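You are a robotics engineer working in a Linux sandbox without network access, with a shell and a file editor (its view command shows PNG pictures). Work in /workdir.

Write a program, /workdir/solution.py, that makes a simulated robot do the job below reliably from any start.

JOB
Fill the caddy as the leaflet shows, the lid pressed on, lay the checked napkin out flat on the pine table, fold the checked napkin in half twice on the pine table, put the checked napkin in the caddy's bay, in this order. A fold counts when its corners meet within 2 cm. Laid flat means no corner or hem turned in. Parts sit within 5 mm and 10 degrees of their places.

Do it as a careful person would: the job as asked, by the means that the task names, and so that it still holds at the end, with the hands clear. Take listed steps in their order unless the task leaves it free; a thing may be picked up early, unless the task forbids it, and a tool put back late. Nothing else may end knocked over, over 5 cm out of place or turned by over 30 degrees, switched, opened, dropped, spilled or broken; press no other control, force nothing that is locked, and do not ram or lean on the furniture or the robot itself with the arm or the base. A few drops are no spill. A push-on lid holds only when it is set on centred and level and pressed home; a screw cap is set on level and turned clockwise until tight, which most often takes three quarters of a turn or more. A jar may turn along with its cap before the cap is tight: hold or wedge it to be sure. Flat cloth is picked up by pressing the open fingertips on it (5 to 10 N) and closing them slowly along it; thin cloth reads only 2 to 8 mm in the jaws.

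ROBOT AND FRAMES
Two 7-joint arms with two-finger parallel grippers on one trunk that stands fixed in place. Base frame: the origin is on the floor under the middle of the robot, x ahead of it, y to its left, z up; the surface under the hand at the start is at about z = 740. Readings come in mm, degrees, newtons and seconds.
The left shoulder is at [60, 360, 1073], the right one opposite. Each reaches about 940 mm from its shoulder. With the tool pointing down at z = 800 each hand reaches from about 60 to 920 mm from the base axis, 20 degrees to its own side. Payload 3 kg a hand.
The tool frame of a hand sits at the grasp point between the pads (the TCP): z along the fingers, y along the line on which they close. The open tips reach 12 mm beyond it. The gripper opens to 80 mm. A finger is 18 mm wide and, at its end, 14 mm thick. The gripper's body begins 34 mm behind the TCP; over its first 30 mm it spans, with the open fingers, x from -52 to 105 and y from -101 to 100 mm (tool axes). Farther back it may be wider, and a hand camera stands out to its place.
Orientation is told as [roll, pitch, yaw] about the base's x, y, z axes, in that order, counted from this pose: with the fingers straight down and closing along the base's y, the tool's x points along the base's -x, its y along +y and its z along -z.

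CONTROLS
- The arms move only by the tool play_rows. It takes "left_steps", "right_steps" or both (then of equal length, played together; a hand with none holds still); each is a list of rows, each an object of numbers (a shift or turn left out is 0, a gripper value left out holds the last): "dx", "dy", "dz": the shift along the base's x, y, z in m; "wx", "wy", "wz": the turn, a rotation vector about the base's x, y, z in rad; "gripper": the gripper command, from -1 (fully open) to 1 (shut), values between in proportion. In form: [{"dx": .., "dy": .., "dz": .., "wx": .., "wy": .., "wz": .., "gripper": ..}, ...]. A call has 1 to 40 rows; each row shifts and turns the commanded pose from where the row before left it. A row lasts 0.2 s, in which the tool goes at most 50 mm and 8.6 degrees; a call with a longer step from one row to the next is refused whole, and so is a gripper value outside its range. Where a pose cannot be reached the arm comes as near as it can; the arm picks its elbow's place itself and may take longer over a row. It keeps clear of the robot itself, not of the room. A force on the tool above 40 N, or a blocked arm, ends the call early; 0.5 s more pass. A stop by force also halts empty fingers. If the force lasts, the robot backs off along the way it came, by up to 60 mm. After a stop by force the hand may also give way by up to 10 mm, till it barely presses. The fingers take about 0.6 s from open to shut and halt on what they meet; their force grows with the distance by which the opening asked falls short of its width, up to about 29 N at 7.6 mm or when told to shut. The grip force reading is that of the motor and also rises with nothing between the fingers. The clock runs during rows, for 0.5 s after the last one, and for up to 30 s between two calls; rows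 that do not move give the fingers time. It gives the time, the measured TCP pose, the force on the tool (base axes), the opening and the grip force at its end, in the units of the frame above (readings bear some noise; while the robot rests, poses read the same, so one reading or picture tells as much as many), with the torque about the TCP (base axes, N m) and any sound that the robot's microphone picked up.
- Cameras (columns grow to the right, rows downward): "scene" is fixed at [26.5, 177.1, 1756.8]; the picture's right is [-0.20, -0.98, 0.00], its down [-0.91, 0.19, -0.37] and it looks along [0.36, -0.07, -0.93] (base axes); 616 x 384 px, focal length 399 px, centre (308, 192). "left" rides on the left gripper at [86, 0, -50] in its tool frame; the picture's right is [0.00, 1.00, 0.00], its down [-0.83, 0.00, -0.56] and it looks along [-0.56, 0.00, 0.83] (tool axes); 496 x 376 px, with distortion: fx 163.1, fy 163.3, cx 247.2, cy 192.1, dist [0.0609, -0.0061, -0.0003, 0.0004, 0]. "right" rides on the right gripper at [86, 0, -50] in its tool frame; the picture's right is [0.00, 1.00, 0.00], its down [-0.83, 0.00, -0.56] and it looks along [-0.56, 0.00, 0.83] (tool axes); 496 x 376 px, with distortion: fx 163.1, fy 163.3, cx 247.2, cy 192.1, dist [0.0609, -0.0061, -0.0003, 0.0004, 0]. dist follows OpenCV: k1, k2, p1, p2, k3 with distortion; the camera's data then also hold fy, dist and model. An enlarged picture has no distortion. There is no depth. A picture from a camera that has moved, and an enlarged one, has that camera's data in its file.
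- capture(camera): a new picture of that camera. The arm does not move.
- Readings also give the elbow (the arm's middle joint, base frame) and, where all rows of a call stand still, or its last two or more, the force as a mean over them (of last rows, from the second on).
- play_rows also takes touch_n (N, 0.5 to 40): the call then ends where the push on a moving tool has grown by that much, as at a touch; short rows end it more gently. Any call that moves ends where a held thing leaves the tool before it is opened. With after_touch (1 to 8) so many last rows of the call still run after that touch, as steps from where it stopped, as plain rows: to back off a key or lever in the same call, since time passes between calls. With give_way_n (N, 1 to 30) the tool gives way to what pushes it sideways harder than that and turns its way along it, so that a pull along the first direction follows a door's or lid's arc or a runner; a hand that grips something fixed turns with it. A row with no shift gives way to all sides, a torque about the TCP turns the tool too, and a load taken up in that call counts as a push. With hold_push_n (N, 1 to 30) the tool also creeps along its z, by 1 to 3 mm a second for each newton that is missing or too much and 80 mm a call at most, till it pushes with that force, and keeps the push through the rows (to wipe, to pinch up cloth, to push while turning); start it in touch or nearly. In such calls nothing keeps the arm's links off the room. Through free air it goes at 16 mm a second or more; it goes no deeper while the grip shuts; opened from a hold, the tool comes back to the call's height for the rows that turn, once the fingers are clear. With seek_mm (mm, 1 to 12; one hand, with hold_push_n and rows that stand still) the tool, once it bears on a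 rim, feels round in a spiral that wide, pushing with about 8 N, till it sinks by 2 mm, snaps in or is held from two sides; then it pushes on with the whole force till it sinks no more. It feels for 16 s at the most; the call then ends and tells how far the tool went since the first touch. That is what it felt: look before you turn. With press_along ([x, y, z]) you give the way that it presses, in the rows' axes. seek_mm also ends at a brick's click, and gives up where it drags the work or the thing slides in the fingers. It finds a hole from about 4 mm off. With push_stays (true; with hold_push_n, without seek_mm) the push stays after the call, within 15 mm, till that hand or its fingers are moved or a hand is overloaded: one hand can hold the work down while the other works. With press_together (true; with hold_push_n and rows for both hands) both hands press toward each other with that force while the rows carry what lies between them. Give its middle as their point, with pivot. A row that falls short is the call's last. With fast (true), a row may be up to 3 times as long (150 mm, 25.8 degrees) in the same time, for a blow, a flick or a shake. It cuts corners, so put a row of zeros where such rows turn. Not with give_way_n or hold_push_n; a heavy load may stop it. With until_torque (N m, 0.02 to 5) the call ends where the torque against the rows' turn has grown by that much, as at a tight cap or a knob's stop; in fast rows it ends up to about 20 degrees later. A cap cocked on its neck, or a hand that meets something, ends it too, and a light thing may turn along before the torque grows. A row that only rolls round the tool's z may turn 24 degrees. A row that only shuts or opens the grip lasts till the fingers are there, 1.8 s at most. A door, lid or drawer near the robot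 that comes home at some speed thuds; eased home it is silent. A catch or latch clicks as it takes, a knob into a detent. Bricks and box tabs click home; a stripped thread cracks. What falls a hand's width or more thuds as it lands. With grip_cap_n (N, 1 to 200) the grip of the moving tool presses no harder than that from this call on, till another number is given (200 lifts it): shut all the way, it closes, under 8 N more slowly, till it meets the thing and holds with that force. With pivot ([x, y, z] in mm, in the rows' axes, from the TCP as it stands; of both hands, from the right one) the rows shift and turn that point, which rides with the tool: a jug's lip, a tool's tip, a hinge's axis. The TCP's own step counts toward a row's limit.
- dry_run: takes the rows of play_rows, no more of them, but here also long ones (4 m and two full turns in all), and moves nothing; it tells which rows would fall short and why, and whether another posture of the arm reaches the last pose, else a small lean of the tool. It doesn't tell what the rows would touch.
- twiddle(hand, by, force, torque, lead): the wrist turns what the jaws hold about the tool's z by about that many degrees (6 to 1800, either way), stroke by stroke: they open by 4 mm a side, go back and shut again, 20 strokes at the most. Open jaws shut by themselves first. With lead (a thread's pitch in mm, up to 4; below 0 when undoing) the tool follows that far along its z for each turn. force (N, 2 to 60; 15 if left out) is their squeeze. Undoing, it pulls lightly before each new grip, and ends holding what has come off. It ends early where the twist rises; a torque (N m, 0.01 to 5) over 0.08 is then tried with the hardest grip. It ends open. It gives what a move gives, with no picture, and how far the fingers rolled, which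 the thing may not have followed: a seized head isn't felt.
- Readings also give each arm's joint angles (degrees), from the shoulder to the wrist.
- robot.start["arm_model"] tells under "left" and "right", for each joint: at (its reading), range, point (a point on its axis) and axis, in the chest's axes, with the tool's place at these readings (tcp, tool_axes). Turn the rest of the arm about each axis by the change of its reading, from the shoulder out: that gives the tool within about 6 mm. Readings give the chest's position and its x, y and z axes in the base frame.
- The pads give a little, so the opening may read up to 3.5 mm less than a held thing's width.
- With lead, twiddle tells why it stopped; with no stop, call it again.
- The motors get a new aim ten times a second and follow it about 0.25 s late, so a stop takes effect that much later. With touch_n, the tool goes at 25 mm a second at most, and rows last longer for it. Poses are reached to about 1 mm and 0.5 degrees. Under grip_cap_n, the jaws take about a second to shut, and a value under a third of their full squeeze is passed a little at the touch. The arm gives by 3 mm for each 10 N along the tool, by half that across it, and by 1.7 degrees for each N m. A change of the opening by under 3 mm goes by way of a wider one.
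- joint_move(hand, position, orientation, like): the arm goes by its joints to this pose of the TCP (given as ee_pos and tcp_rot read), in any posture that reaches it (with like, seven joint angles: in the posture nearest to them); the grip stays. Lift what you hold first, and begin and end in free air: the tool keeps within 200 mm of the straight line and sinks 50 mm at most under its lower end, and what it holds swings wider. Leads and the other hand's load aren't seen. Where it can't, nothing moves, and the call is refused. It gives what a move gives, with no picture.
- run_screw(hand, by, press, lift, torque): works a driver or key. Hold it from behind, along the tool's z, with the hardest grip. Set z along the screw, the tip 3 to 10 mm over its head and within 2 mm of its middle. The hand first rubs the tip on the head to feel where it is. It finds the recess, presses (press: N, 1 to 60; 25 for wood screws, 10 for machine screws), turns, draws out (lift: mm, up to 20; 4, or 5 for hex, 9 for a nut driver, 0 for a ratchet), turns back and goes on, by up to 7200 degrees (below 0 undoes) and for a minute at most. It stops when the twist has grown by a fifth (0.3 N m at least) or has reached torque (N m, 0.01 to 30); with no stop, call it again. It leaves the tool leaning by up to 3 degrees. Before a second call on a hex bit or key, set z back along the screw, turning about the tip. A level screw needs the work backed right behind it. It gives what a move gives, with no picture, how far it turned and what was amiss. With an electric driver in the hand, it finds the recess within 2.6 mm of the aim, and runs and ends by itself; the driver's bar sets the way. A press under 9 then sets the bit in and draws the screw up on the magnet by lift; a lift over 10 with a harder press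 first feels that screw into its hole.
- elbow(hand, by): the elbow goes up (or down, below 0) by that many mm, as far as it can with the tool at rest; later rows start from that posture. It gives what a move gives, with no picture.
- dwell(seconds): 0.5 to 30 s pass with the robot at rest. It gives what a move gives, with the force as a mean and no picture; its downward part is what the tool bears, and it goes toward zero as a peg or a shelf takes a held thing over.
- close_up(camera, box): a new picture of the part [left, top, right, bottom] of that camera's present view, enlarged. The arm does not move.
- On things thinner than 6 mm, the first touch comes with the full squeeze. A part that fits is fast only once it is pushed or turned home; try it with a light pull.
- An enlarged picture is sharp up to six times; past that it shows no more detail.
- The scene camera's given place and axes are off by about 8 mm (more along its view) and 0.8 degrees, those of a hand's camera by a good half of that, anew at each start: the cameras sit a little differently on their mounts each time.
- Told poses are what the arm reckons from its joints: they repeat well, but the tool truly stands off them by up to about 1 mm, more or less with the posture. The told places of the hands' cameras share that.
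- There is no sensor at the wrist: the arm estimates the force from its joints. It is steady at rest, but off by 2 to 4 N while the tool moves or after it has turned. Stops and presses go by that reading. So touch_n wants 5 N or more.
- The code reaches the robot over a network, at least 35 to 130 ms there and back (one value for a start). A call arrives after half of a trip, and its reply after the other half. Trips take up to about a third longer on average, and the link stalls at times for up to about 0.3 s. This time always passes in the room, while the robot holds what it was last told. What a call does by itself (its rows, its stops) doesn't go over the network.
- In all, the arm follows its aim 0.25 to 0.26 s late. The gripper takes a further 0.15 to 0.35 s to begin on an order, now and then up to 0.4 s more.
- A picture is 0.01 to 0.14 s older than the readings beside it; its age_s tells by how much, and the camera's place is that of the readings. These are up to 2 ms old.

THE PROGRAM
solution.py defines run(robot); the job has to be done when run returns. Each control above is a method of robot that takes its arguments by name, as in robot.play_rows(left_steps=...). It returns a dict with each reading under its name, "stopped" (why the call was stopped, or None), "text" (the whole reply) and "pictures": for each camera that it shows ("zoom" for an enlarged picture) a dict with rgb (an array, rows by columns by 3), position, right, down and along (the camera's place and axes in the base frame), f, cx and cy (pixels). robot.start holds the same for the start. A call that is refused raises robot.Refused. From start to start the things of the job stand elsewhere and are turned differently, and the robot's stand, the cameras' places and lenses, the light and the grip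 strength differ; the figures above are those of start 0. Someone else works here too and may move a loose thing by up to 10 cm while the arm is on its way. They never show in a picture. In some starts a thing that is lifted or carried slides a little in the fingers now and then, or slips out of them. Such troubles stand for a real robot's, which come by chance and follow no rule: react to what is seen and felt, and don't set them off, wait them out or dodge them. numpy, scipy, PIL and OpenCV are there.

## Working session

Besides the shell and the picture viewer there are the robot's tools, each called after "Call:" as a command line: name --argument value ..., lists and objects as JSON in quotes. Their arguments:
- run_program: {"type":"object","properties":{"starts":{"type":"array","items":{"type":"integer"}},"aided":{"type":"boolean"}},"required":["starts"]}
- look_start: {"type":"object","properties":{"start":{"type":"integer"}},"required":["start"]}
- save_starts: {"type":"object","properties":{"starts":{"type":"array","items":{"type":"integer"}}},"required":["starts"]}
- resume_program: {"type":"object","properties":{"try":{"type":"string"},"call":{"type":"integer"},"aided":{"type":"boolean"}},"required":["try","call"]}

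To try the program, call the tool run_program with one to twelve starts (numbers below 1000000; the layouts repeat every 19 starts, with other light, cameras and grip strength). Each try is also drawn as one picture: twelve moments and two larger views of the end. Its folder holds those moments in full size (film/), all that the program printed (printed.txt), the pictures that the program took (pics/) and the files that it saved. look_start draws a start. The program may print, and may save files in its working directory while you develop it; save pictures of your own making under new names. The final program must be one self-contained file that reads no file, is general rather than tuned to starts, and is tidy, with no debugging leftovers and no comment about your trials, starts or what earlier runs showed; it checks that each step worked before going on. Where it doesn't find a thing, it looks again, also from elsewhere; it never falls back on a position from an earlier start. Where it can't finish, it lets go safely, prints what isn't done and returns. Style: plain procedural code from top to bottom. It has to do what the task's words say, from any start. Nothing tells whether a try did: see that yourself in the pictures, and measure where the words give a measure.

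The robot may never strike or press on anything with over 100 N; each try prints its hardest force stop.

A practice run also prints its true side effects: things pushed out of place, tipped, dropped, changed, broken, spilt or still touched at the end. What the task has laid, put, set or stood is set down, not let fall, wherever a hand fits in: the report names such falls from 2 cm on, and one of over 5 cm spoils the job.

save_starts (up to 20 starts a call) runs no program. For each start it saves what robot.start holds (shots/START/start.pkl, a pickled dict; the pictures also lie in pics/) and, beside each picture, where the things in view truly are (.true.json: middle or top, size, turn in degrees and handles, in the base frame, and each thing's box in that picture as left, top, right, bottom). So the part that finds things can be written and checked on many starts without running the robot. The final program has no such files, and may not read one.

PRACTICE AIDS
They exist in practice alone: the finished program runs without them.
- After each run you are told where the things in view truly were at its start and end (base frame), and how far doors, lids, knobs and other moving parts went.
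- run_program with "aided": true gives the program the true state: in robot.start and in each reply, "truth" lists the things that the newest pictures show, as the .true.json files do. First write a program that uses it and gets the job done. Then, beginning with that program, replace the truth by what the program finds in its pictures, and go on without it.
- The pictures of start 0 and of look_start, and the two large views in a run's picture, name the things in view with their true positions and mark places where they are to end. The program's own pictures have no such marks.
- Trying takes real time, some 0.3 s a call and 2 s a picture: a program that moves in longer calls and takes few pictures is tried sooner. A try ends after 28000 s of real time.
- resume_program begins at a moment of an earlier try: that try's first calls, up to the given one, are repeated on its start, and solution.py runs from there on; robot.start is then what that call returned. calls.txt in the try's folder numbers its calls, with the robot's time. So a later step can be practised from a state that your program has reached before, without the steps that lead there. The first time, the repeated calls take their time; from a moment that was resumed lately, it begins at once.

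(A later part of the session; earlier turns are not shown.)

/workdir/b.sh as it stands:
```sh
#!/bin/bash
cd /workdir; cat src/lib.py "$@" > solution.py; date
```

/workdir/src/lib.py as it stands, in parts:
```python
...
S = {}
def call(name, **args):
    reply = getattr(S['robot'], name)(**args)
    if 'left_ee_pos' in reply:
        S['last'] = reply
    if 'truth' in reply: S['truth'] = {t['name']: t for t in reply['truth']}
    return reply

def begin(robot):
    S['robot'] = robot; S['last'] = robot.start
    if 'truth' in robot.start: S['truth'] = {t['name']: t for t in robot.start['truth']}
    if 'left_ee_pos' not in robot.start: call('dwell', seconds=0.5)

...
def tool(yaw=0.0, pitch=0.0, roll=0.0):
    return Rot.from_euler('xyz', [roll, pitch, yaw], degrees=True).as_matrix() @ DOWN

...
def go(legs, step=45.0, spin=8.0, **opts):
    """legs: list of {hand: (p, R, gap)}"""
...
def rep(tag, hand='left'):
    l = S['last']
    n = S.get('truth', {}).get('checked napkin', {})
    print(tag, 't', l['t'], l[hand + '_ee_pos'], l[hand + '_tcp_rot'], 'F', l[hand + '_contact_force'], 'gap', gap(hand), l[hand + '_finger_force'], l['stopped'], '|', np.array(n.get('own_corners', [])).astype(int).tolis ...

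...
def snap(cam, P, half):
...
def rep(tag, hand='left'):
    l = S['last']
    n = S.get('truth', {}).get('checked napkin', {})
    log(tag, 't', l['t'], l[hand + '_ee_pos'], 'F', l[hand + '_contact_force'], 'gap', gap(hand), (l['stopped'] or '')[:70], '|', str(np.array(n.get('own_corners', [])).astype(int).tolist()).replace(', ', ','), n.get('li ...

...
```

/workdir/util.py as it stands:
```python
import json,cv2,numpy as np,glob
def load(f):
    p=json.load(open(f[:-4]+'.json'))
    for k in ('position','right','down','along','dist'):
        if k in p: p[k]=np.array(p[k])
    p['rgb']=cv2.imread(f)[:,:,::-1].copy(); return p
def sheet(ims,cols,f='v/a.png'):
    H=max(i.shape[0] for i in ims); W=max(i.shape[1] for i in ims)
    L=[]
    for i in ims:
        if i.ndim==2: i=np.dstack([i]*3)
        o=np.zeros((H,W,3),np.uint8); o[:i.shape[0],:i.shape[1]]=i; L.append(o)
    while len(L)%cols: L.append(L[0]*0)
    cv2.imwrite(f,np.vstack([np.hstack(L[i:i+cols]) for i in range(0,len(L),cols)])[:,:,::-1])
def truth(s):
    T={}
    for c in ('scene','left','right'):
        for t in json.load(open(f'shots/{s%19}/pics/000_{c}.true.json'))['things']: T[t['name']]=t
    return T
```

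```bash
cd /workdir && cat src/e5.py && cat kin.py && cat mm.py m.py && ls shots/0 shots/0/pics && cat shots/0/pics/*scene.true.json 2>/dev/null | head -c 5000
```

```text
H = ('left', 'right')
def nip(grips, face=22, g0=36):
    """grips {hand: (corner, inward, R)}"""
    at = {h: c + a * (face - g0 / 2) for h, (c, a, R) in grips.items()}
    go([{h: (xyz(at[h], 810), grips[h][2], g0) for h in grips}, {h: (xyz(at[h], 760),) for h in grips}])
    go([{h: (xyz(at[h], 751.3),) for h in grips}], step=4)
    n = int(g0 // 6)
    call('play_rows', **{h + '_steps': [row(xyz(grips[h][1] * g0 / 2 / n, 0), g=g) for g in np.linspace(g0, 0, n + 1)[1:]] + [row()] * 3 for h in grips})
    for h in grips: rep('nip ' + h, h)
    return all(gap(h) > 0.5 for h in grips)

def along(a, near):
    return tool(wrap(heading(a) + 90 - near, 180) + near)

def look(c, h=340):
    move('right', [450, -150, 1000], tool(0))
    pic = overview('left', c, h); rep('look')
    return pic

def run(robot):
    begin(robot)
    mid = np.array(S['truth']['checked napkin']['centre']); T = np.array(S['truth']['pine table']['top'])
    pic = overview('left', mid, 250)
    C = corners()[:, :2]
    _, e1, e2 = corner_near(pic, C[3]); a3 = unit(e1 + e2)
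    _, e1, e2 = corner_near(pic, C[2], 28); a2 = unit(e1 + e2)
    log(heading(a3), heading(a2))
    go([{'left': (xyz(C[3], 900), along(a3, 45)), 'right': (xyz(C[2], 900), along(a2, -15))}])
    if not nip({'left': (C[3], a3, along(a3, 45)), 'right': (C[2], a2, along(a2, -15))}): return
    x0, y0 = T[0] - 390 + 40, T[1] - 50
    cy = y0 + 160
    go([{h: (pos(h) + [0, 0, 100],) for h in H}], step=30)
    tip = turn([0, 1, 0], -25)
    def both(x, z, w, t=np.eye(3)): return {'left': ([x, cy + w, z], t @ tool(45)), 'right': ([x, cy - w, z], t @ tool(-45))}
    go([both(x0 + 230, 1090, 135, tip)], step=30); rep('up')
    call('play_rows', left_steps=[row([0, 2, 0])] * 16, right_steps=[row([0, -2, 0])] * 16, touch_n=5); rep('taut'); rep('taut', 'right')
    w = (pos('left')[1] - pos('right')[1]) / 2 - 2
    call('capture', camera='scene')
    go([both(x0 + 330, 1075, w, tip), both(x0 + 200, 900, w, tip), both(x0 + 80, 790, w), both(x0 + 8, 756, w)], step=25); rep('laid'); rep('laid', 'right')
    go([{h: (None, None, 24) for h in H}])
    go([{h: (pos(h) + [0, 0, 100],) for h in H}], step=30); rep('rel')
    look([x0 + 160, cy])
    call('dwell', seconds=5); rep('waited')
    call('close_up', camera='left', box=[98, 20, 398, 247])
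import pickle,numpy as np
from scipy.spatial.transform import Rotation as Rot
from scipy.optimize import least_squares
d=pickle.load(open('shots/0/start.pkl','rb'))
AM=d['arm_model']; CH=np.array(d['chest position'])
DOWN=np.diag([-1.,1,-1])
def tool(yaw=0,pitch=0,roll=0): return Rot.from_euler('xyz',[roll,pitch,yaw],degrees=True).as_matrix()@DOWN
def fk(h,q,pts=False):
    m=AM[h]; R=np.eye(3); t=np.zeros(3); P=[]
    Rs=Rot.from_rotvec(np.array(m['axis'])*np.radians(np.array(q)-m['at'])[:,None]).as_matrix()
    for i in range(7):
        p=np.array(m['point'][i]); P.append(R@p+t+CH)
        t=R@(p-Rs[i]@p)+t; R=R@Rs[i]
    out=(R@np.array(m['tcp'])+t+CH, R@np.array(m['tool_axes']).T)
    return out+(np.array(P),) if pts else out
def ik(h,p,R,q0=None,w=0.002):
    m=AM[h]; lo,hi=np.array(m['range']).T
    q0=np.array(m['at']) if q0 is None else np.clip(q0,lo+1e-3,hi-1e-3)
    def f(q):
        a,B=fk(h,q); return np.r_[a-p,Rot.from_matrix(B@R.T).as_rotvec()*200,(q-q0)*w]
    s=least_squares(f,q0,bounds=(lo,hi),max_nfev=100)
    return s.x,np.linalg.norm(s.fun[:6])
if __name__=='__main__':
    np.set_printoptions(precision=0,suppress=True)
    for r in (220,240,260,280,300,320):
      for z in (765,790,860):
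        for pitch in (0,15):
            q,e=ik('right',np.array([60+r,-360,z]),tool(0,pitch))
            best=min((ik('right',np.array([60+r,-360,z]),tool(0,pitch),q+np.array([a,0,-a,0,a,0,0])) for a in (-50,50)),key=lambda x:x[1])
            print(r,z,pitch,q,round(e,1),best[0],round(best[1],1))
    for r in (760,780,800,820,840,860,880,900):
        print(r,[round(ik('right',np.array([60+r,-360,755]),tool(0,-pitch))[1],1) for pitch in (0,10,20,30,45)])
import sys,cv2,glob,numpy as np,os
# usage: mm.py runprefix cols width idx...   (idx: python index into the list of pics, or a glob)
runs=sorted(glob.glob(f'runs/{sys.argv[1]}*'),key=lambda r:(r.split('_')[0],int(r.split('start')[1].split('_')[0])))
cols=int(sys.argv[2]); W=int(sys.argv[3]); H=int(W*float(os.environ.get('A',0.76)))
ims=[]
for run in runs:
  al=[f for f in sorted(glob.glob(run+'/pics/*.png')) if '/000_' not in f]
  fs=[]
  for a in sys.argv[4:]:
    try: fs.append(al[int(a)])
    except ValueError: fs+=sorted(glob.glob(f'{run}/{a}'))
    except IndexError: pass
  for f in fs:
    im=cv2.imread(f); s=min(W/im.shape[1],H/im.shape[0]); im=cv2.resize(im,None,fx=s,fy=s,interpolation=cv2.INTER_AREA if s<1 else cv2.INTER_CUBIC)
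    o=np.zeros((H,W,3),np.uint8); o[:min(H,im.shape[0]),:min(W,im.shape[1])]=im[:H,:W]
    cv2.putText(o,run.split('start')[1]+':'+os.path.basename(f)[:-4],(3,16),0,0.55,(0,255,0),2); ims.append(o)
while len(ims)%cols: ims.append(ims[0]*0)
cv2.imwrite(os.environ.get('O','v/a.png'),np.vstack([np.hstack(ims[i:i+cols]) for i in range(0,len(ims),cols)]))
import sys,cv2,glob,numpy as np,os
# usage: m.py run cols width pics...
run=sys.argv[1]
run=sorted(glob.glob('runs/*'))[-1] if run=='last' else (glob.glob(f'runs/{run}*')[0])
cols=int(sys.argv[2]); W=int(sys.argv[3]); H=int(W*0.76)
fs=[]
for a in sys.argv[4:]:
    fs+=sorted(glob.glob(f'{run}/{a}') or glob.glob(f'{run}/pics/{a}*.png'))
if not sys.argv[4:]: fs=[f for f in sorted(glob.glob(run+'/pics/*.png')) if '/000_' not in f]
ims=[]
for f in fs:
    im=cv2.imread(f); s=min(W/im.shape[1],H/im.shape[0]); im=cv2.resize(im,None,fx=s,fy=s,interpolation=cv2.INTER_AREA if s<1 else cv2.INTER_CUBIC)
    o=np.zeros((H,W,3),np.uint8); o[:min(H,im.shape[0]),:min(W,im.shape[1])]=im[:H,:W]
    cv2.putText(o,os.path.basename(f)[:-4],(3,16),0,0.55,(0,255,0),2); ims.append(o)
while len(ims)%cols: ims.append(ims[0]*0)
cv2.imwrite('v/a.png',np.vstack([np.hstack(ims[i:i+cols]) for i in range(0,len(ims),cols)]))
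print(run,len(fs))
shots/0:
pics
start.pkl

shots/0/pics:
000_left.json
000_left.png
000_left.true.json
000_right.json
000_right.png
000_right.true.json
000_scene.json
000_scene.png
000_scene.true.json
{"time_s": 0.0, "things": [{"name": "supper caddy", "centre": [495.0, -41.0, 755.0], "size": [294.0, 222.0, 30.0], "yaw": -90.0, "tilt": 0, "foot_top_z": [740.0, 770.0], "box": [295, 114, 416, 205]}, {"name": "chili shaker", "centre": [261.0, 58.0, 772.0], "size": [32.0, 32.0, 64.0], "yaw": -145.0, "tilt": 0, "foot_top_z": [740.0, 804.0], "box": [331, 234, 345, 252]}, {"name": "salt shaker", "centre": [364.0, 163.0, 772.0], "size": [32.0, 32.0, 64.0], "yaw": 178.0, "tilt": 0, "foot_top_z": [740.0, 804.0], "box": [283, 203, 296, 222]}, {"name": "pepper shaker", "centre": [347.0, 3.0, 784.0], "size": [32.0, 32.0, 64.0], "yaw": -169.0, "tilt": 0, "foot_top_z": [752.0, 816.0], "box": [344, 196, 359, 215]}, {"name": "butter pot", "centre": [286.0, 191.0, 761.0], "size": [42.0, 42.0, 42.0], "yaw": -9.0, "tilt": 0, "foot_top_z": [740.0, 782.0], "box": [276, 234, 293, 254]}, {"name": "butter pot lid", "centre": [310.0, -243.0, 753.0], "size": [49.0, 49.0, 27.0], "yaw": 76.0, "tilt": 0, "foot_top_z": [740.0, 767.0], "box": [432, 198, 452, 216]}, {"name": "checked napkin", "centre": [447.0, 365.0, 754.0], "corners": [[321.0, 358.0, 744.0], [481.0, 238.0, 741.0], [531.0, 418.0, 756.0], [339.0, 461.0, 741.0]], "top_z": 787.0, "own_corners": [[479.0, 393.0, 741.0], [528.0, 325.0, 746.0], [481.0, 238.0, 741.0], [339.0, 461.0, 741.0]], "lies_open": 0.33, "box": [175, 168, 256, 249]}, {"name": "pine table", "top": [645.0, 250.0, 740.0], "size": [1220.0, 780.0], "yaw": 90.0}, {"name": "caddy's bay", "top": [495.0, -5.0, 746.0], "size": [208.0, 208.0], "yaw": 90.0}, {"name": "shaker board",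 "centre": [320.0, -35.0, 746.0], "size": [320.0, 75.0, 12.0], "yaw": -90.0, "tilt": 0, "foot_top_z": [740.0, 752.0], "box": [305, 194, 428, 242]}, {"name": "caddy leaflet", "centre": [846.0, 238.0, 873.0], "size": [420.0, 193.0, 265.0], "yaw": -90.0, "tilt": 0, "foot_top_z": [740.0, 1005.0], "box": [137, 0, 312, 111]}]}
```

View /workdir/start0/pics/000_scene.png

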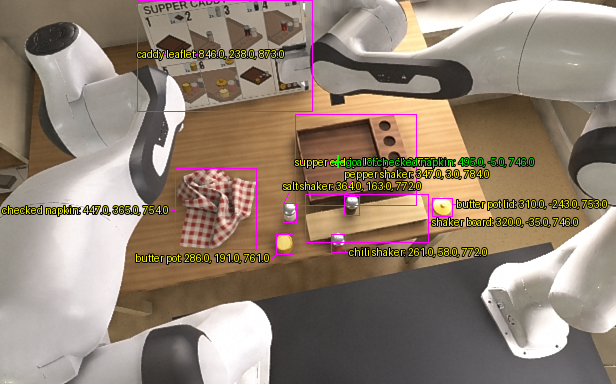

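```bash
cd /workdir && python3 -c "
from util import *
import cv2; print(cv2.__version__, hasattr(cv2,'SIFT_create'))
for s in range(19):
    T=truth(s)
    def f(n):
        if n not in T: return '-'
        t=T[n]; c=t.get('centre',t.get('top')); return '%d,%d,%d'%tuple(c)+('/t%d'%t['tilt'] if t.get('tilt') else '')+('/y%d'%t['yaw'] if n in('supper caddy','caddy leaflet','shaker board','pine table') else '')
    print(s,' | '.join(f(n) for n in ['pine table','supper caddy','shaker board','salt shaker','pepper shaker','chili shaker','butter pot','butter pot lid','checked napkin','caddy leaflet']))
"
cat > src/c1.py <<'EOF'
def view(hand, cam, yaw, pitch):
    R = tool(yaw, pitch)
    return (np.array(cam, float) - R @ np.array([86, 0, -50]), R, 80)

def run(robot):
    begin(robot)
    V = [((420, -110, 1100), 0, 25, (440, 400, 1090), 0, 25),
         ((470, -130, 1030), 85, 20, (470, 400, 1030), -85, 20),
         ((470, -40, 1030), -55, 15, (440, 330, 1030), 55, 15),
         ((340, -110, 970), 0, 0, (340, 400, 970), 0, 0)]
    for i, v in enumerate(V):
        go([{'right': view('right', *v[:3]), 'left': view('left', *v[3:])}])
        rep('v%d' % i); rep('v%d' % i, 'right')
        for h in ('right', 'left'):
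            call('close_up', camera=h, box=[60, 0, 436, 285])
        if i == 0:
            for box in ([40, 20, 260, 187], [236, 20, 456, 187], [40, 130, 260, 297], [236, 130, 456, 297]):
                call('close_up', camera='right', box=box)
    go([{'right': view('right', (400, 0, 1050), 20, -20), 'left': view('left', (400, 500, 1050), 0, 0)}])
    P = np.array(S['truth']['caddy leaflet']['centre']) if 'caddy leaflet' in S['truth'] else [860, 150, 873]
    snap('right', P, 170)
EOF
./b.sh src/c1.py
```

```text
4.12.0 True
0 645,250,740/y90 | 495,-41,755/y-90 | 320,-35,746/y-90 | 364,163,772 | 347,3,784 | 261,58,772 | 286,191,761 | 310,-243,753 | 447,365,754 | 846,238,873/y-90
1 695,150,740/y90 | 545,-141,755/y-90 | 369,-111,746/y-92 | 382,-105,784 | 314,-112,772 | 321,58,772 | 313,-287,766/t20 | 403,-339,753 | 534,210,755 | 917,127,873/y-91
2 745,200,740/y90 | 595,-91,755/y-90 | 402,-122,746/y-91 | 391,-84,784 | 396,16,784 | 404,106,772 | 401,-182,773 | 376,-304,760/t16 | 495,226,755 | -
3 645,150,740/y90 | 495,-141,755/y-90 | 320,-144,746/y-94 | 391,62,772/t1 | 338,-220,784 | 322,65,772 | 319,-25,773 | 260,-232,760/t20 | 430,166,754 | 890,123,873/y-86
4 695,200,740/y90 | 544,-106,755/y-87 | 367,-87,746/y-90 | 376,-69,784 | 312,57,772 | 367,45,784 | 427,111,761 | 351,-190,765 | 549,302,755 | -
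5 745,200,740/y90 | 586,-82,755/y-90 | 420,-85,746/y-90 | 445,-19,784 | 363,-53,772 | 466,111,772 | 364,-135,767/t23 | 466,-292,753 | 552,244,755 | -
6 695,150,740/y90 | 548,-150,755/y-93 | 353,-150,746/y-92 | 362,-202,784 | 432,-343,772 | 305,29,772 | 365,-359,761 | 345,-131,765 | 552,226,757 | 899,111,873/y-108
7 695,250,740/y90 | 545,-41,755/y-90 | 370,-35,746/y-90 | 401,-70,784 | 398,147,772 | 378,22,784 | 346,-175,773 | 430,-245,753 | 533,320,757 | 893,189,873/y-76
8 695,200,740/y90 | 545,-91,755/y-90 | 370,-85,746/y-90 | 316,-39,772 | 397,-79,784 | 323,92,772 | 403,-287,761 | 394,-216,765 | 556,272,756 | 904,130,873/y-93
9 695,100,740/y90 | 547,-180,755/y-89 | 370,-185,746/y-90 | 390,18,772/t2 | 315,-132,772 | 340,-301,784 | 341,-221,773 | 420,-393,753 | 467,129,755 | 865,54,873/y-88
10 695,100,740/y90 | 543,-201,755/y-88 | 370,-185,746/y-90 | 366,25,756/t90 | 311,-310,772 | 422,23,772 | 369,-399,761 | 340,-207,765 | 534,144,756 | 866,28,873/y-110
11 695,200,740/y90 | 539,-142,755/y-91 | 369,-99,746/y-89 | 423,100,772 | 346,122,772 | 361,-102,784 | 311,-161,766/t21 | 350,-264,762/t23 | 519,258,758 | -
12 745,250,740/y90 | 595,-41,755/y-89 | 424,-21,746/y-89 | 417,-239,772 | 367,113,772 | 451,182,772 | 399,-27,773 | 432,-105,765 | 608,323,755 | -
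13 645,300,740/y90 | 495,9,755/y-90 | 314,-15,746/y-92 | 323,86,784 | 363,211,772 | 433,187,772 | 305,-19,773 | 277,-109,765 | 402,389,757 | 824,240,873/y-74
14 745,200,740/y90 | 595,-91,755/y-92 | 420,-85,746/y-90 | 413,112,772 | 367,-296,772 | 389,-236,784 | 407,-152,773 | 469,-301,753 | 542,312,759 | -
15 695,150,740/y90 | 595,-71,755/y178 | 370,-135,746/y-90 | 389,-326,772 | 323,-349,772 | 335,-74,784 | 373,68,761 | 525,-266,753 | 488,237,755 | 910,131,873/y-80
16 695,100,740/y90 | 545,-191,755/y-90 | 362,-197,746/y-89 | 320,28,772 | 382,26,772 | 306,-211,772 | 386,-259,773 | 372,-355,765 | 554,180,757 | 897,65,873/y-86
17 695,200,740/y90 | 546,-88,755/y-89 | 354,-89,746/y-88 | 351,33,784 | 321,-42,784 | 371,103,772 | 348,-138,773 | 324,-269,760/t16 | 482,320,754 | -
18 695,150,740/y90 | 547,-158,755/y-91 | 363,-147,746/y-93 | 385,-95,784 | 319,21,772 | 380,-24,784 | 422,58,761 | 322,-300,762/t20 | 532,202,755 | 889,107,873/y-97
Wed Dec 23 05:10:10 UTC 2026
```

Call:
run_program --starts '[0,1,2,3,4,5,6,7,8,9]' --aided true

```text
start 0: the program ran to its end; ended at 16 s after 19 calls; force stops 0; side effects: none; picture: runs/009_start0/film.png
truly, at the start (base frame, mm): supper caddy middle [495.0, -41.0, 755.0], turned -90.0 degrees; chili shaker middle [261.0, 58.0, 772.0], turned -145.0 degrees; salt shaker middle [364.0, 163.0, 772.0], turned 178.0 degrees; pepper shaker middle [347.0, 3.0, 784.0], turned -169.0 degrees; butter pot middle [286.0, 191.0, 761.0], turned -9.0 degrees; butter pot lid middle [310.0, -243.0, 753.0], turned 76.0 degrees; checked napkin middle [447.0, 365.0, 754.0], its own corners [[479.0, 393.0, 741.0], [528.0, 325.0, 746.0], [481.0, 238.0, 741.0], [339.0, 461.0, 741.0]], 33% lying open; pine table top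 [645.0, 250.0, 740.0], turned 90.0 degrees; caddy's bay top [495.0, -5.0, 746.0], turned 90.0 degrees; shaker board middle [320.0, -35.0, 746.0], turned -90.0 degrees; caddy leaflet middle [846.0, 238.0, 873.0], turned -90.0 degrees
truly, at the end (base frame, mm): supper caddy middle [495.0, -41.0, 755.0], turned -90.0 degrees; chili shaker middle [261.0, 58.0, 772.0], turned -145.0 degrees; salt shaker middle [364.0, 163.0, 772.0], turned 178.0 degrees; pepper shaker middle [347.0, 3.0, 784.0], turned -169.0 degrees; butter pot middle [286.0, 191.0, 761.0], turned -9.0 degrees; butter pot lid middle [310.0, -243.0, 753.0], turned 76.0 degrees; checked napkin middle [447.0, 365.0, 754.0], its own corners [[479.0, 393.0, 741.0], [528.0, 325.0, 746.0], [481.0, 238.0, 741.0], [339.0, 461.0, 741.0]], 33% lying open; pine table top [645.0, 250.0, 740.0], turned 90.0 degrees; caddy's bay top [495.0, -5.0, 746.0], turned 90.0 degrees; shaker board middle [320.0, -35.0, 746.0], turned -90.0 degrees

start 1: the program ran to its end; ended at 14 s after 19 calls; force stops 0; side effects: none; picture: runs/009_start1/film.png
truly, at the start (base frame, mm): supper caddy middle [545.0, -141.0, 755.0], turned -90.0 degrees; chili shaker middle [321.0, 58.0, 772.0], turned 103.0 degrees; salt shaker middle [382.0, -105.0, 784.0], turned 91.0 degrees; pepper shaker middle [314.0, -112.0, 772.0], turned -141.0 degrees; butter pot middle [313.0, -287.0, 766.0], turned 71.0 degrees; butter pot lid middle [403.0, -339.0, 753.0], turned -16.0 degrees; checked napkin middle [534.0, 210.0, 755.0], its own corners [[571.0, 241.0, 741.0], [617.0, 161.0, 756.0], [542.0, 89.0, 741.0], [450.0, 322.0, 741.0]], 33% lying open; pine table top [695.0, 150.0, 740.0], turned 90.0 degrees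; caddy's bay top [545.0, -105.0, 746.0], turned 90.0 degrees; shaker board middle [369.0, -111.0, 746.0], turned -92.0 degrees; caddy leaflet middle [917.0, 127.0, 873.0], turned -91.0 degrees
truly, at the end (base frame, mm): supper caddy middle [545.0, -141.0, 755.0], turned -90.0 degrees; chili shaker middle [321.0, 58.0, 772.0], turned 103.0 degrees; butter pot middle [313.0, -287.0, 766.0], turned 71.0 degrees; butter pot lid middle [403.0, -339.0, 753.0], turned -16.0 degrees; checked napkin middle [534.0, 210.0, 755.0], its own corners [[571.0, 241.0, 741.0], [617.0, 161.0, 756.0], [542.0, 89.0, 741.0], [450.0, 322.0, 741.0]], 33% lying open; pine table top [695.0, 150.0, 740.0], turned 90.0 degrees; caddy's bay top [545.0, -105.0, 746.0], turned 90.0 degrees; shaker board middle [369.0, -111.0, 746.0], turned -92.0 degrees

start 2: the program ran to its end; ended at 15 s after 19 calls; force stops 0; side effects: none; picture: runs/009_start2/film.png
truly, at the start (base frame, mm): supper caddy middle [595.0, -91.0, 755.0], turned -90.0 degrees; chili shaker middle [404.0, 106.0, 772.0], turned -128.0 degrees; salt shaker middle [391.0, -84.0, 784.0], turned -106.0 degrees; pepper shaker middle [396.0, 16.0, 784.0], turned 89.0 degrees; butter pot middle [401.0, -182.0, 773.0], turned -91.0 degrees; butter pot lid middle [376.0, -304.0, 760.0], turned -53.0 degrees; checked napkin middle [495.0, 226.0, 755.0], its own corners [[524.0, 254.0, 740.0], [596.0, 212.0, 752.0], [490.0, 101.0, 741.0], [365.0, 300.0, 742.0]], 38% lying open; pine table top [745.0, 200.0, 740.0], turned 90.0 degrees; caddy's bay top [595.0, -55.0, 746.0], turned 90.0 degrees; shaker board middle [402.0, -122.0, 746.0], turned -91.0 degrees
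truly, at the end (base frame, mm): supper caddy middle [595.0, -91.0, 755.0], turned -90.0 degrees; chili shaker middle [404.0, 106.0, 772.0], turned -128.0 degrees; salt shaker middle [391.0, -84.0, 784.0], turned -106.0 degrees; pepper shaker middle [396.0, 16.0, 784.0], turned 89.0 degrees; butter pot middle [401.0, -182.0, 773.0], turned -91.0 degrees; checked napkin middle [495.0, 226.0, 755.0], its own corners [[524.0, 254.0, 740.0], [596.0, 212.0, 752.0], [490.0, 101.0, 741.0], [365.0, 300.0, 742.0]], 38% lying open; pine table top [745.0, 200.0, 740.0], turned 90.0 degrees; caddy's bay top [595.0, -55.0, 746.0], turned 90.0 degrees; shaker board middle [402.0, -122.0, 746.0], turned -91.0 degrees

start 3: the program ran to its end; ended at 13 s after 19 calls; force stops 0; side effects: none; picture: runs/009_start3/film.png
truly, at the start (base frame, mm): supper caddy middle [495.0, -141.0, 755.0], turned -90.0 degrees; chili shaker middle [322.0, 65.0, 772.0], turned -96.0 degrees; salt shaker middle [391.0, 62.0, 772.0], turned 69.0 degrees; pepper shaker middle [338.0, -220.0, 784.0], turned -128.0 degrees; butter pot middle [319.0, -25.0, 773.0], turned -136.0 degrees; butter pot lid middle [260.0, -232.0, 760.0], turned 118.0 degrees; checked napkin middle [430.0, 166.0, 754.0], its own corners [[460.0, 203.0, 741.0], [522.0, 127.0, 752.0], [435.0, 25.0, 743.0], [324.0, 224.0, 741.0]], 35% lying open; pine table top [645.0, 150.0, 740.0], turned 90.0 degrees; caddy's bay top [495.0, -105.0, 746.0], turned 90.0 degrees; caddy leaflet middle [890.0, 123.0, 873.0], turned -86.0 degrees; shaker board middle [320.0, -144.0, 746.0], turned -94.0 degrees
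truly, at the end (base frame, mm): supper caddy middle [495.0, -141.0, 755.0], turned -90.0 degrees; chili shaker middle [322.0, 65.0, 772.0], turned -96.0 degrees; salt shaker middle [391.0, 62.0, 772.0], turned 69.0 degrees; pepper shaker middle [338.0, -220.0, 784.0], turned -128.0 degrees; butter pot middle [319.0, -25.0, 773.0], turned -136.0 degrees; butter pot lid middle [260.0, -232.0, 760.0], turned 118.0 degrees; checked napkin middle [430.0, 166.0, 754.0], its own corners [[460.0, 203.0, 741.0], [522.0, 127.0, 752.0], [435.0, 25.0, 743.0], [324.0, 224.0, 741.0]], 35% lying open; pine table top [645.0, 150.0, 740.0], turned 90.0 degrees; caddy's bay top [495.0, -105.0, 746.0], turned 90.0 degrees; shaker board middle [320.0, -144.0, 746.0], turned -94.0 degrees

start 4: the program ran to its end; ended at 13 s after 19 calls; force stops 0; side effects: none; picture: runs/009_start4/film.png
truly, at the start (base frame, mm): supper caddy middle [544.0, -106.0, 755.0], turned -87.0 degrees; chili shaker middle [367.0, 45.0, 784.0], turned -90.0 degrees; salt shaker middle [376.0, -69.0, 784.0], turned 171.0 degrees; pepper shaker middle [312.0, 57.0, 772.0], turned -54.0 degrees; butter pot middle [427.0, 111.0, 761.0], turned -26.0 degrees; butter pot lid middle [351.0, -190.0, 765.0], turned -166.0 degrees; checked napkin middle [549.0, 302.0, 755.0], its own corners [[588.0, 322.0, 741.0], [623.0, 239.0, 742.0], [554.0, 177.0, 742.0], [468.0, 418.0, 741.0]], 36% lying open; pine table top [695.0, 200.0, 740.0], turned 90.0 degrees; caddy's bay top [542.0, -70.0, 746.0], turned 93.0 degrees; shaker board middle [367.0, -87.0, 746.0], turned -90.0 degrees
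truly, at the end (base frame, mm): supper caddy middle [544.0, -106.0, 755.0], turned -87.0 degrees; chili shaker middle [367.0, 45.0, 784.0], turned -90.0 degrees; pepper shaker middle [312.0, 57.0, 772.0], turned -54.0 degrees; butter pot middle [427.0, 111.0, 761.0], turned -26.0 degrees; butter pot lid middle [351.0, -190.0, 765.0], turned -166.0 degrees; checked napkin middle [549.0, 302.0, 755.0], its own corners [[588.0, 322.0, 741.0], [623.0, 239.0, 742.0], [554.0, 177.0, 742.0], [468.0, 418.0, 741.0]], 36% lying open; pine table top [695.0, 200.0, 740.0], turned 90.0 degrees; caddy's bay top [542.0, -70.0, 746.0], turned 93.0 degrees; shaker board middle [367.0, -87.0, 746.0], turned -90.0 degrees

start 5: the program ran to its end; ended at 13 s after 19 calls; force stops 0; side effects: none; picture: runs/009_start5/film.png
truly, at the start (base frame, mm): supper caddy middle [586.0, -82.0, 755.0], turned -90.0 degrees; chili shaker middle [466.0, 111.0, 772.0], turned 49.0 degrees; salt shaker middle [445.0, -19.0, 784.0], turned -90.0 degrees; pepper shaker middle [363.0, -53.0, 772.0], turned 53.0 degrees; butter pot middle [364.0, -135.0, 767.0], turned -29.0 degrees; butter pot lid middle [466.0, -292.0, 753.0], turned -117.0 degrees; checked napkin middle [552.0, 244.0, 755.0], its own corners [[589.0, 281.0, 741.0], [639.0, 206.0, 747.0], [578.0, 124.0, 741.0], [431.0, 329.0, 744.0]], 37% lying open; pine table top [745.0, 200.0, 740.0], turned 90.0 degrees; caddy's bay top [586.0, -46.0, 746.0], turned 90.0 degrees; shaker board middle [420.0, -85.0, 746.0], turned -90.0 degrees
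truly, at the end (base frame, mm): supper caddy middle [586.0, -82.0, 755.0], turned -90.0 degrees; chili shaker middle [466.0, 111.0, 772.0], turned 49.0 degrees; salt shaker middle [445.0, -19.0, 784.0], turned -90.0 degrees; butter pot lid middle [466.0, -292.0, 753.0], turned -117.0 degrees; checked napkin middle [552.0, 244.0, 755.0], its own corners [[589.0, 281.0, 741.0], [639.0, 206.0, 747.0], [578.0, 124.0, 741.0], [431.0, 329.0, 744.0]], 37% lying open; pine table top [745.0, 200.0, 740.0], turned 90.0 degrees; caddy's bay top [586.0, -46.0, 746.0], turned 90.0 degrees; shaker board middle [420.0, -85.0, 746.0], turned -90.0 degrees

start 6: the program ran to its end; ended at 13 s after 19 calls; force stops 0; side effects: none; picture: runs/009_start6/film.png
truly, at the start (base frame, mm): supper caddy middle [548.0, -150.0, 755.0], turned -93.0 degrees; chili shaker middle [305.0, 29.0, 772.0], turned -173.0 degrees; salt shaker middle [362.0, -202.0, 784.0], turned -150.0 degrees; pepper shaker middle [432.0, -343.0, 772.0], turned 155.0 degrees; butter pot middle [365.0, -359.0, 761.0], turned -88.0 degrees; butter pot lid middle [345.0, -131.0, 765.0], turned -79.0 degrees; checked napkin middle [552.0, 226.0, 757.0], its own corners [[584.0, 255.0, 741.0], [640.0, 205.0, 759.0], [558.0, 131.0, 741.0], [460.0, 323.0, 744.0]], 32% lying open; pine table top [695.0, 150.0, 740.0], turned 90.0 degrees; caddy's bay top [549.0, -114.0, 746.0], turned 87.0 degrees; shaker board middle [353.0, -150.0, 746.0], turned -92.0 degrees; caddy leaflet middle [899.0, 111.0, 873.0], turned -108.0 degrees
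truly, at the end (base frame, mm): supper caddy middle [548.0, -150.0, 755.0], turned -93.0 degrees; chili shaker middle [305.0, 29.0, 772.0], turned -173.0 degrees; salt shaker middle [362.0, -202.0, 784.0], turned -150.0 degrees; pepper shaker middle [432.0, -343.0, 772.0], turned 155.0 degrees; butter pot middle [365.0, -359.0, 761.0], turned -88.0 degrees; checked napkin middle [552.0, 226.0, 757.0], its own corners [[584.0, 255.0, 741.0], [640.0, 205.0, 759.0], [558.0, 131.0, 741.0], [460.0, 323.0, 744.0]], 32% lying open; pine table top [695.0, 150.0, 740.0], turned 90.0 degrees; caddy's bay top [549.0, -114.0, 746.0], turned 87.0 degrees; shaker board middle [353.0, -150.0, 746.0], turned -92.0 degrees

start 7: the program ran to its end; ended at 13 s after 19 calls; force stops 0; side effects: none; picture: runs/009_start7/film.png
truly, at the start (base frame, mm): supper caddy middle [545.0, -41.0, 755.0], turned -90.0 degrees; chili shaker middle [378.0, 22.0, 784.0], turned -17.0 degrees; salt shaker middle [401.0, -70.0, 784.0], turned -13.0 degrees; pepper shaker middle [398.0, 147.0, 772.0], turned 16.0 degrees; butter pot middle [346.0, -175.0, 773.0], turned 81.0 degrees; butter pot lid middle [430.0, -245.0, 753.0], turned -72.0 degrees; checked napkin middle [533.0, 320.0, 757.0], its own corners [[563.0, 352.0, 741.0], [618.0, 285.0, 741.0], [550.0, 188.0, 741.0], [442.0, 408.0, 741.0]], 32% lying open; pine table top [695.0, 250.0, 740.0], turned 90.0 degrees; caddy's bay top [545.0, -5.0, 746.0], turned 90.0 degrees; shaker board middle [370.0, -35.0, 746.0], turned -90.0 degrees; caddy leaflet middle [893.0, 189.0, 873.0], turned -76.0 degrees
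truly, at the end (base frame, mm): supper caddy middle [545.0, -41.0, 755.0], turned -90.0 degrees; chili shaker middle [378.0, 22.0, 784.0], turned -17.0 degrees; salt shaker middle [401.0, -70.0, 784.0], turned -13.0 degrees; pepper shaker middle [398.0, 147.0, 772.0], turned 16.0 degrees; butter pot middle [346.0, -175.0, 773.0], turned 81.0 degrees; butter pot lid middle [430.0, -245.0, 753.0], turned -72.0 degrees; checked napkin middle [533.0, 320.0, 757.0], its own corners [[563.0, 352.0, 741.0], [618.0, 285.0, 741.0], [550.0, 188.0, 741.0], [442.0, 408.0, 741.0]], 32% lying open; pine table top [695.0, 250.0, 740.0], turned 90.0 degrees; caddy's bay top [545.0, -5.0, 746.0], turned 90.0 degrees; shaker board middle [370.0, -35.0, 746.0], turned -90.0 degrees

start 8: the program ran to its end; ended at 14 s after 19 calls; force stops 0; side effects: none; picture: runs/009_start8/film.png
truly, at the start (base frame, mm): supper caddy middle [545.0, -91.0, 755.0], turned -90.0 degrees; chili shaker middle [323.0, 92.0, 772.0], turned 6.0 degrees; salt shaker middle [316.0, -39.0, 772.0], turned -146.0 degrees; pepper shaker middle [397.0, -79.0, 784.0], turned 127.0 degrees; butter pot middle [403.0, -287.0, 761.0], turned 41.0 degrees; butter pot lid middle [394.0, -216.0, 765.0], turned -94.0 degrees; checked napkin middle [556.0, 272.0, 756.0], its own corners [[591.0, 307.0, 741.0], [641.0, 222.0, 767.0], [581.0, 155.0, 741.0], [453.0, 373.0, 741.0]], 35% lying open; pine table top [695.0, 200.0, 740.0], turned 90.0 degrees; caddy's bay top [545.0, -55.0, 746.0], turned 90.0 degrees; shaker board middle [370.0, -85.0, 746.0], turned -90.0 degrees; caddy leaflet middle [904.0, 130.0, 873.0], turned -93.0 degrees
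truly, at the end (base frame, mm): supper caddy middle [545.0, -91.0, 755.0], turned -90.0 degrees; chili shaker middle [323.0, 92.0, 772.0], turned 6.0 degrees; salt shaker middle [316.0, -39.0, 772.0], turned -146.0 degrees; pepper shaker middle [397.0, -79.0, 784.0], turned 127.0 degrees; butter pot middle [403.0, -287.0, 761.0], turned 41.0 degrees; checked napkin middle [556.0, 272.0, 756.0], its own corners [[591.0, 307.0, 741.0], [641.0, 222.0, 767.0], [581.0, 155.0, 741.0], [453.0, 373.0, 741.0]], 35% lying open; pine table top [695.0, 200.0, 740.0], turned 90.0 degrees; caddy's bay top [545.0, -55.0, 746.0], turned 90.0 degrees; shaker board middle [370.0, -85.0, 746.0], turned -90.0 degrees

start 9: the program ran to its end; ended at 17 s after 19 calls; force stops 0; side effects: none; picture: runs/009_start9/film.png
truly, at the start (base frame, mm): supper caddy middle [547.0, -180.0, 755.0], turned -89.0 degrees; chili shaker middle [340.0, -301.0, 784.0], turned -38.0 degrees; salt shaker middle [390.0, 18.0, 772.0], turned 2.0 degrees; pepper shaker middle [315.0, -132.0, 772.0], turned -142.0 degrees; butter pot middle [341.0, -221.0, 773.0], turned 76.0 degrees; butter pot lid middle [420.0, -393.0, 753.0], turned 169.0 degrees; checked napkin middle [467.0, 129.0, 755.0], its own corners [[508.0, 154.0, 741.0], [553.0, 84.0, 753.0], [498.0, 14.0, 741.0], [358.0, 227.0, 741.0]], 35% lying open; pine table top [695.0, 100.0, 740.0], turned 90.0 degrees; caddy's bay top [546.0, -144.0, 746.0], turned 91.0 degrees; caddy leaflet middle [865.0, 54.0, 873.0], turned -88.0 degrees; shaker board middle [370.0, -185.0, 746.0], turned -90.0 degrees
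truly, at the end (base frame, mm): supper caddy middle [547.0, -180.0, 755.0], turned -89.0 degrees; salt shaker middle [390.0, 18.0, 772.0], turned 2.0 degrees; pepper shaker middle [315.0, -132.0, 772.0], turned -142.0 degrees; butter pot middle [341.0, -221.0, 773.0], turned 76.0 degrees; butter pot lid middle [420.0, -393.0, 753.0], turned 169.0 degrees; checked napkin middle [467.0, 129.0, 755.0], its own corners [[508.0, 154.0, 741.0], [553.0, 84.0, 753.0], [498.0, 14.0, 741.0], [358.0, 227.0, 741.0]], 35% lying open; pine table top [695.0, 100.0, 740.0], turned 90.0 degrees; caddy's bay top [546.0, -144.0, 746.0], turned 91.0 degrees; shaker board middle [370.0, -185.0, 746.0], turned -90.0 degrees; caddy leaflet middle [865.0, 54.0, 873.0], turned -88.0 degrees
```

```bash
cd /workdir; ls runs/009_start1/pics | grep png | tr '\n' ' '; python3 m.py 009_start1 4 496; cat runs/009_start1/log.txt | cut -c1-150; O=v/b.png python3 mm.py 009 3 640 -1
```

```text
000_left.png 000_right.png 000_scene.png 002_zoom.png 003_zoom.png 004_zoom.png 005_zoom.png 006_zoom.png 007_zoom.png 009_zoom.png 011_zoom.png 013_zoom.png 014_zoom.png 017_zoom.png 018_zoom.png 020_right.png 021_zoom.png runs/009_start1 14
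v0 t 1.4 [496.4, 399.6, 1008.1] F [0.0, -2.0, 0.0] gap 80.0  | [[571,241,741],[617,161,756],[542,89,741],[450,322,741]] 0.33 790.0
v0 t 1.4 [476.9, -110.5, 1018.7] F [2.3, -2.3, 1.4] gap 80.0  | [[571,241,741],[617,161,756],[542,89,741],[450,322,741]] 0.33 790.0
v1 t 5.0 [476.0, 336.4, 953.6] F [-1.3, 0.4, -2.1] gap 80.0  | [[571,241,741],[617,161,756],[542,89,741],[450,322,741]] 0.33 790.0
v1 t 5.0 [476.1, -65.4, 953.7] F [1.4, -1.7, 0.3] gap 80.0  | [[571,241,741],[617,161,756],[542,89,741],[450,322,741]] 0.33 790.0
v2 t 9.7 [479.4, 387.7, 959.3] F [0.3, -1.4, 0.0] gap 80.0  | [[571,241,741],[617,161,756],[542,89,741],[450,322,741]] 0.33 790.0
v2 t 9.7 [509.7, -98.3, 959.1] F [-1.2, 0.5, 1.3] gap 80.0  | [[571,241,741],[617,161,756],[542,89,741],[450,322,741]] 0.33 790.0
v3 t 12.2 [426.5, 399.6, 919.1] F [1.2, -1.2, -0.6] gap 80.0  | [[571,241,741],[617,161,756],[542,89,741],[450,322,741]] 0.33 790.0
v3 t 12.2 [426.2, -109.6, 919.4] F [0.6, -0.2, 1.7] gap 80.0  | [[571,241,741],[617,161,756],[542,89,741],[450,322,741]] 0.33 790.0
```

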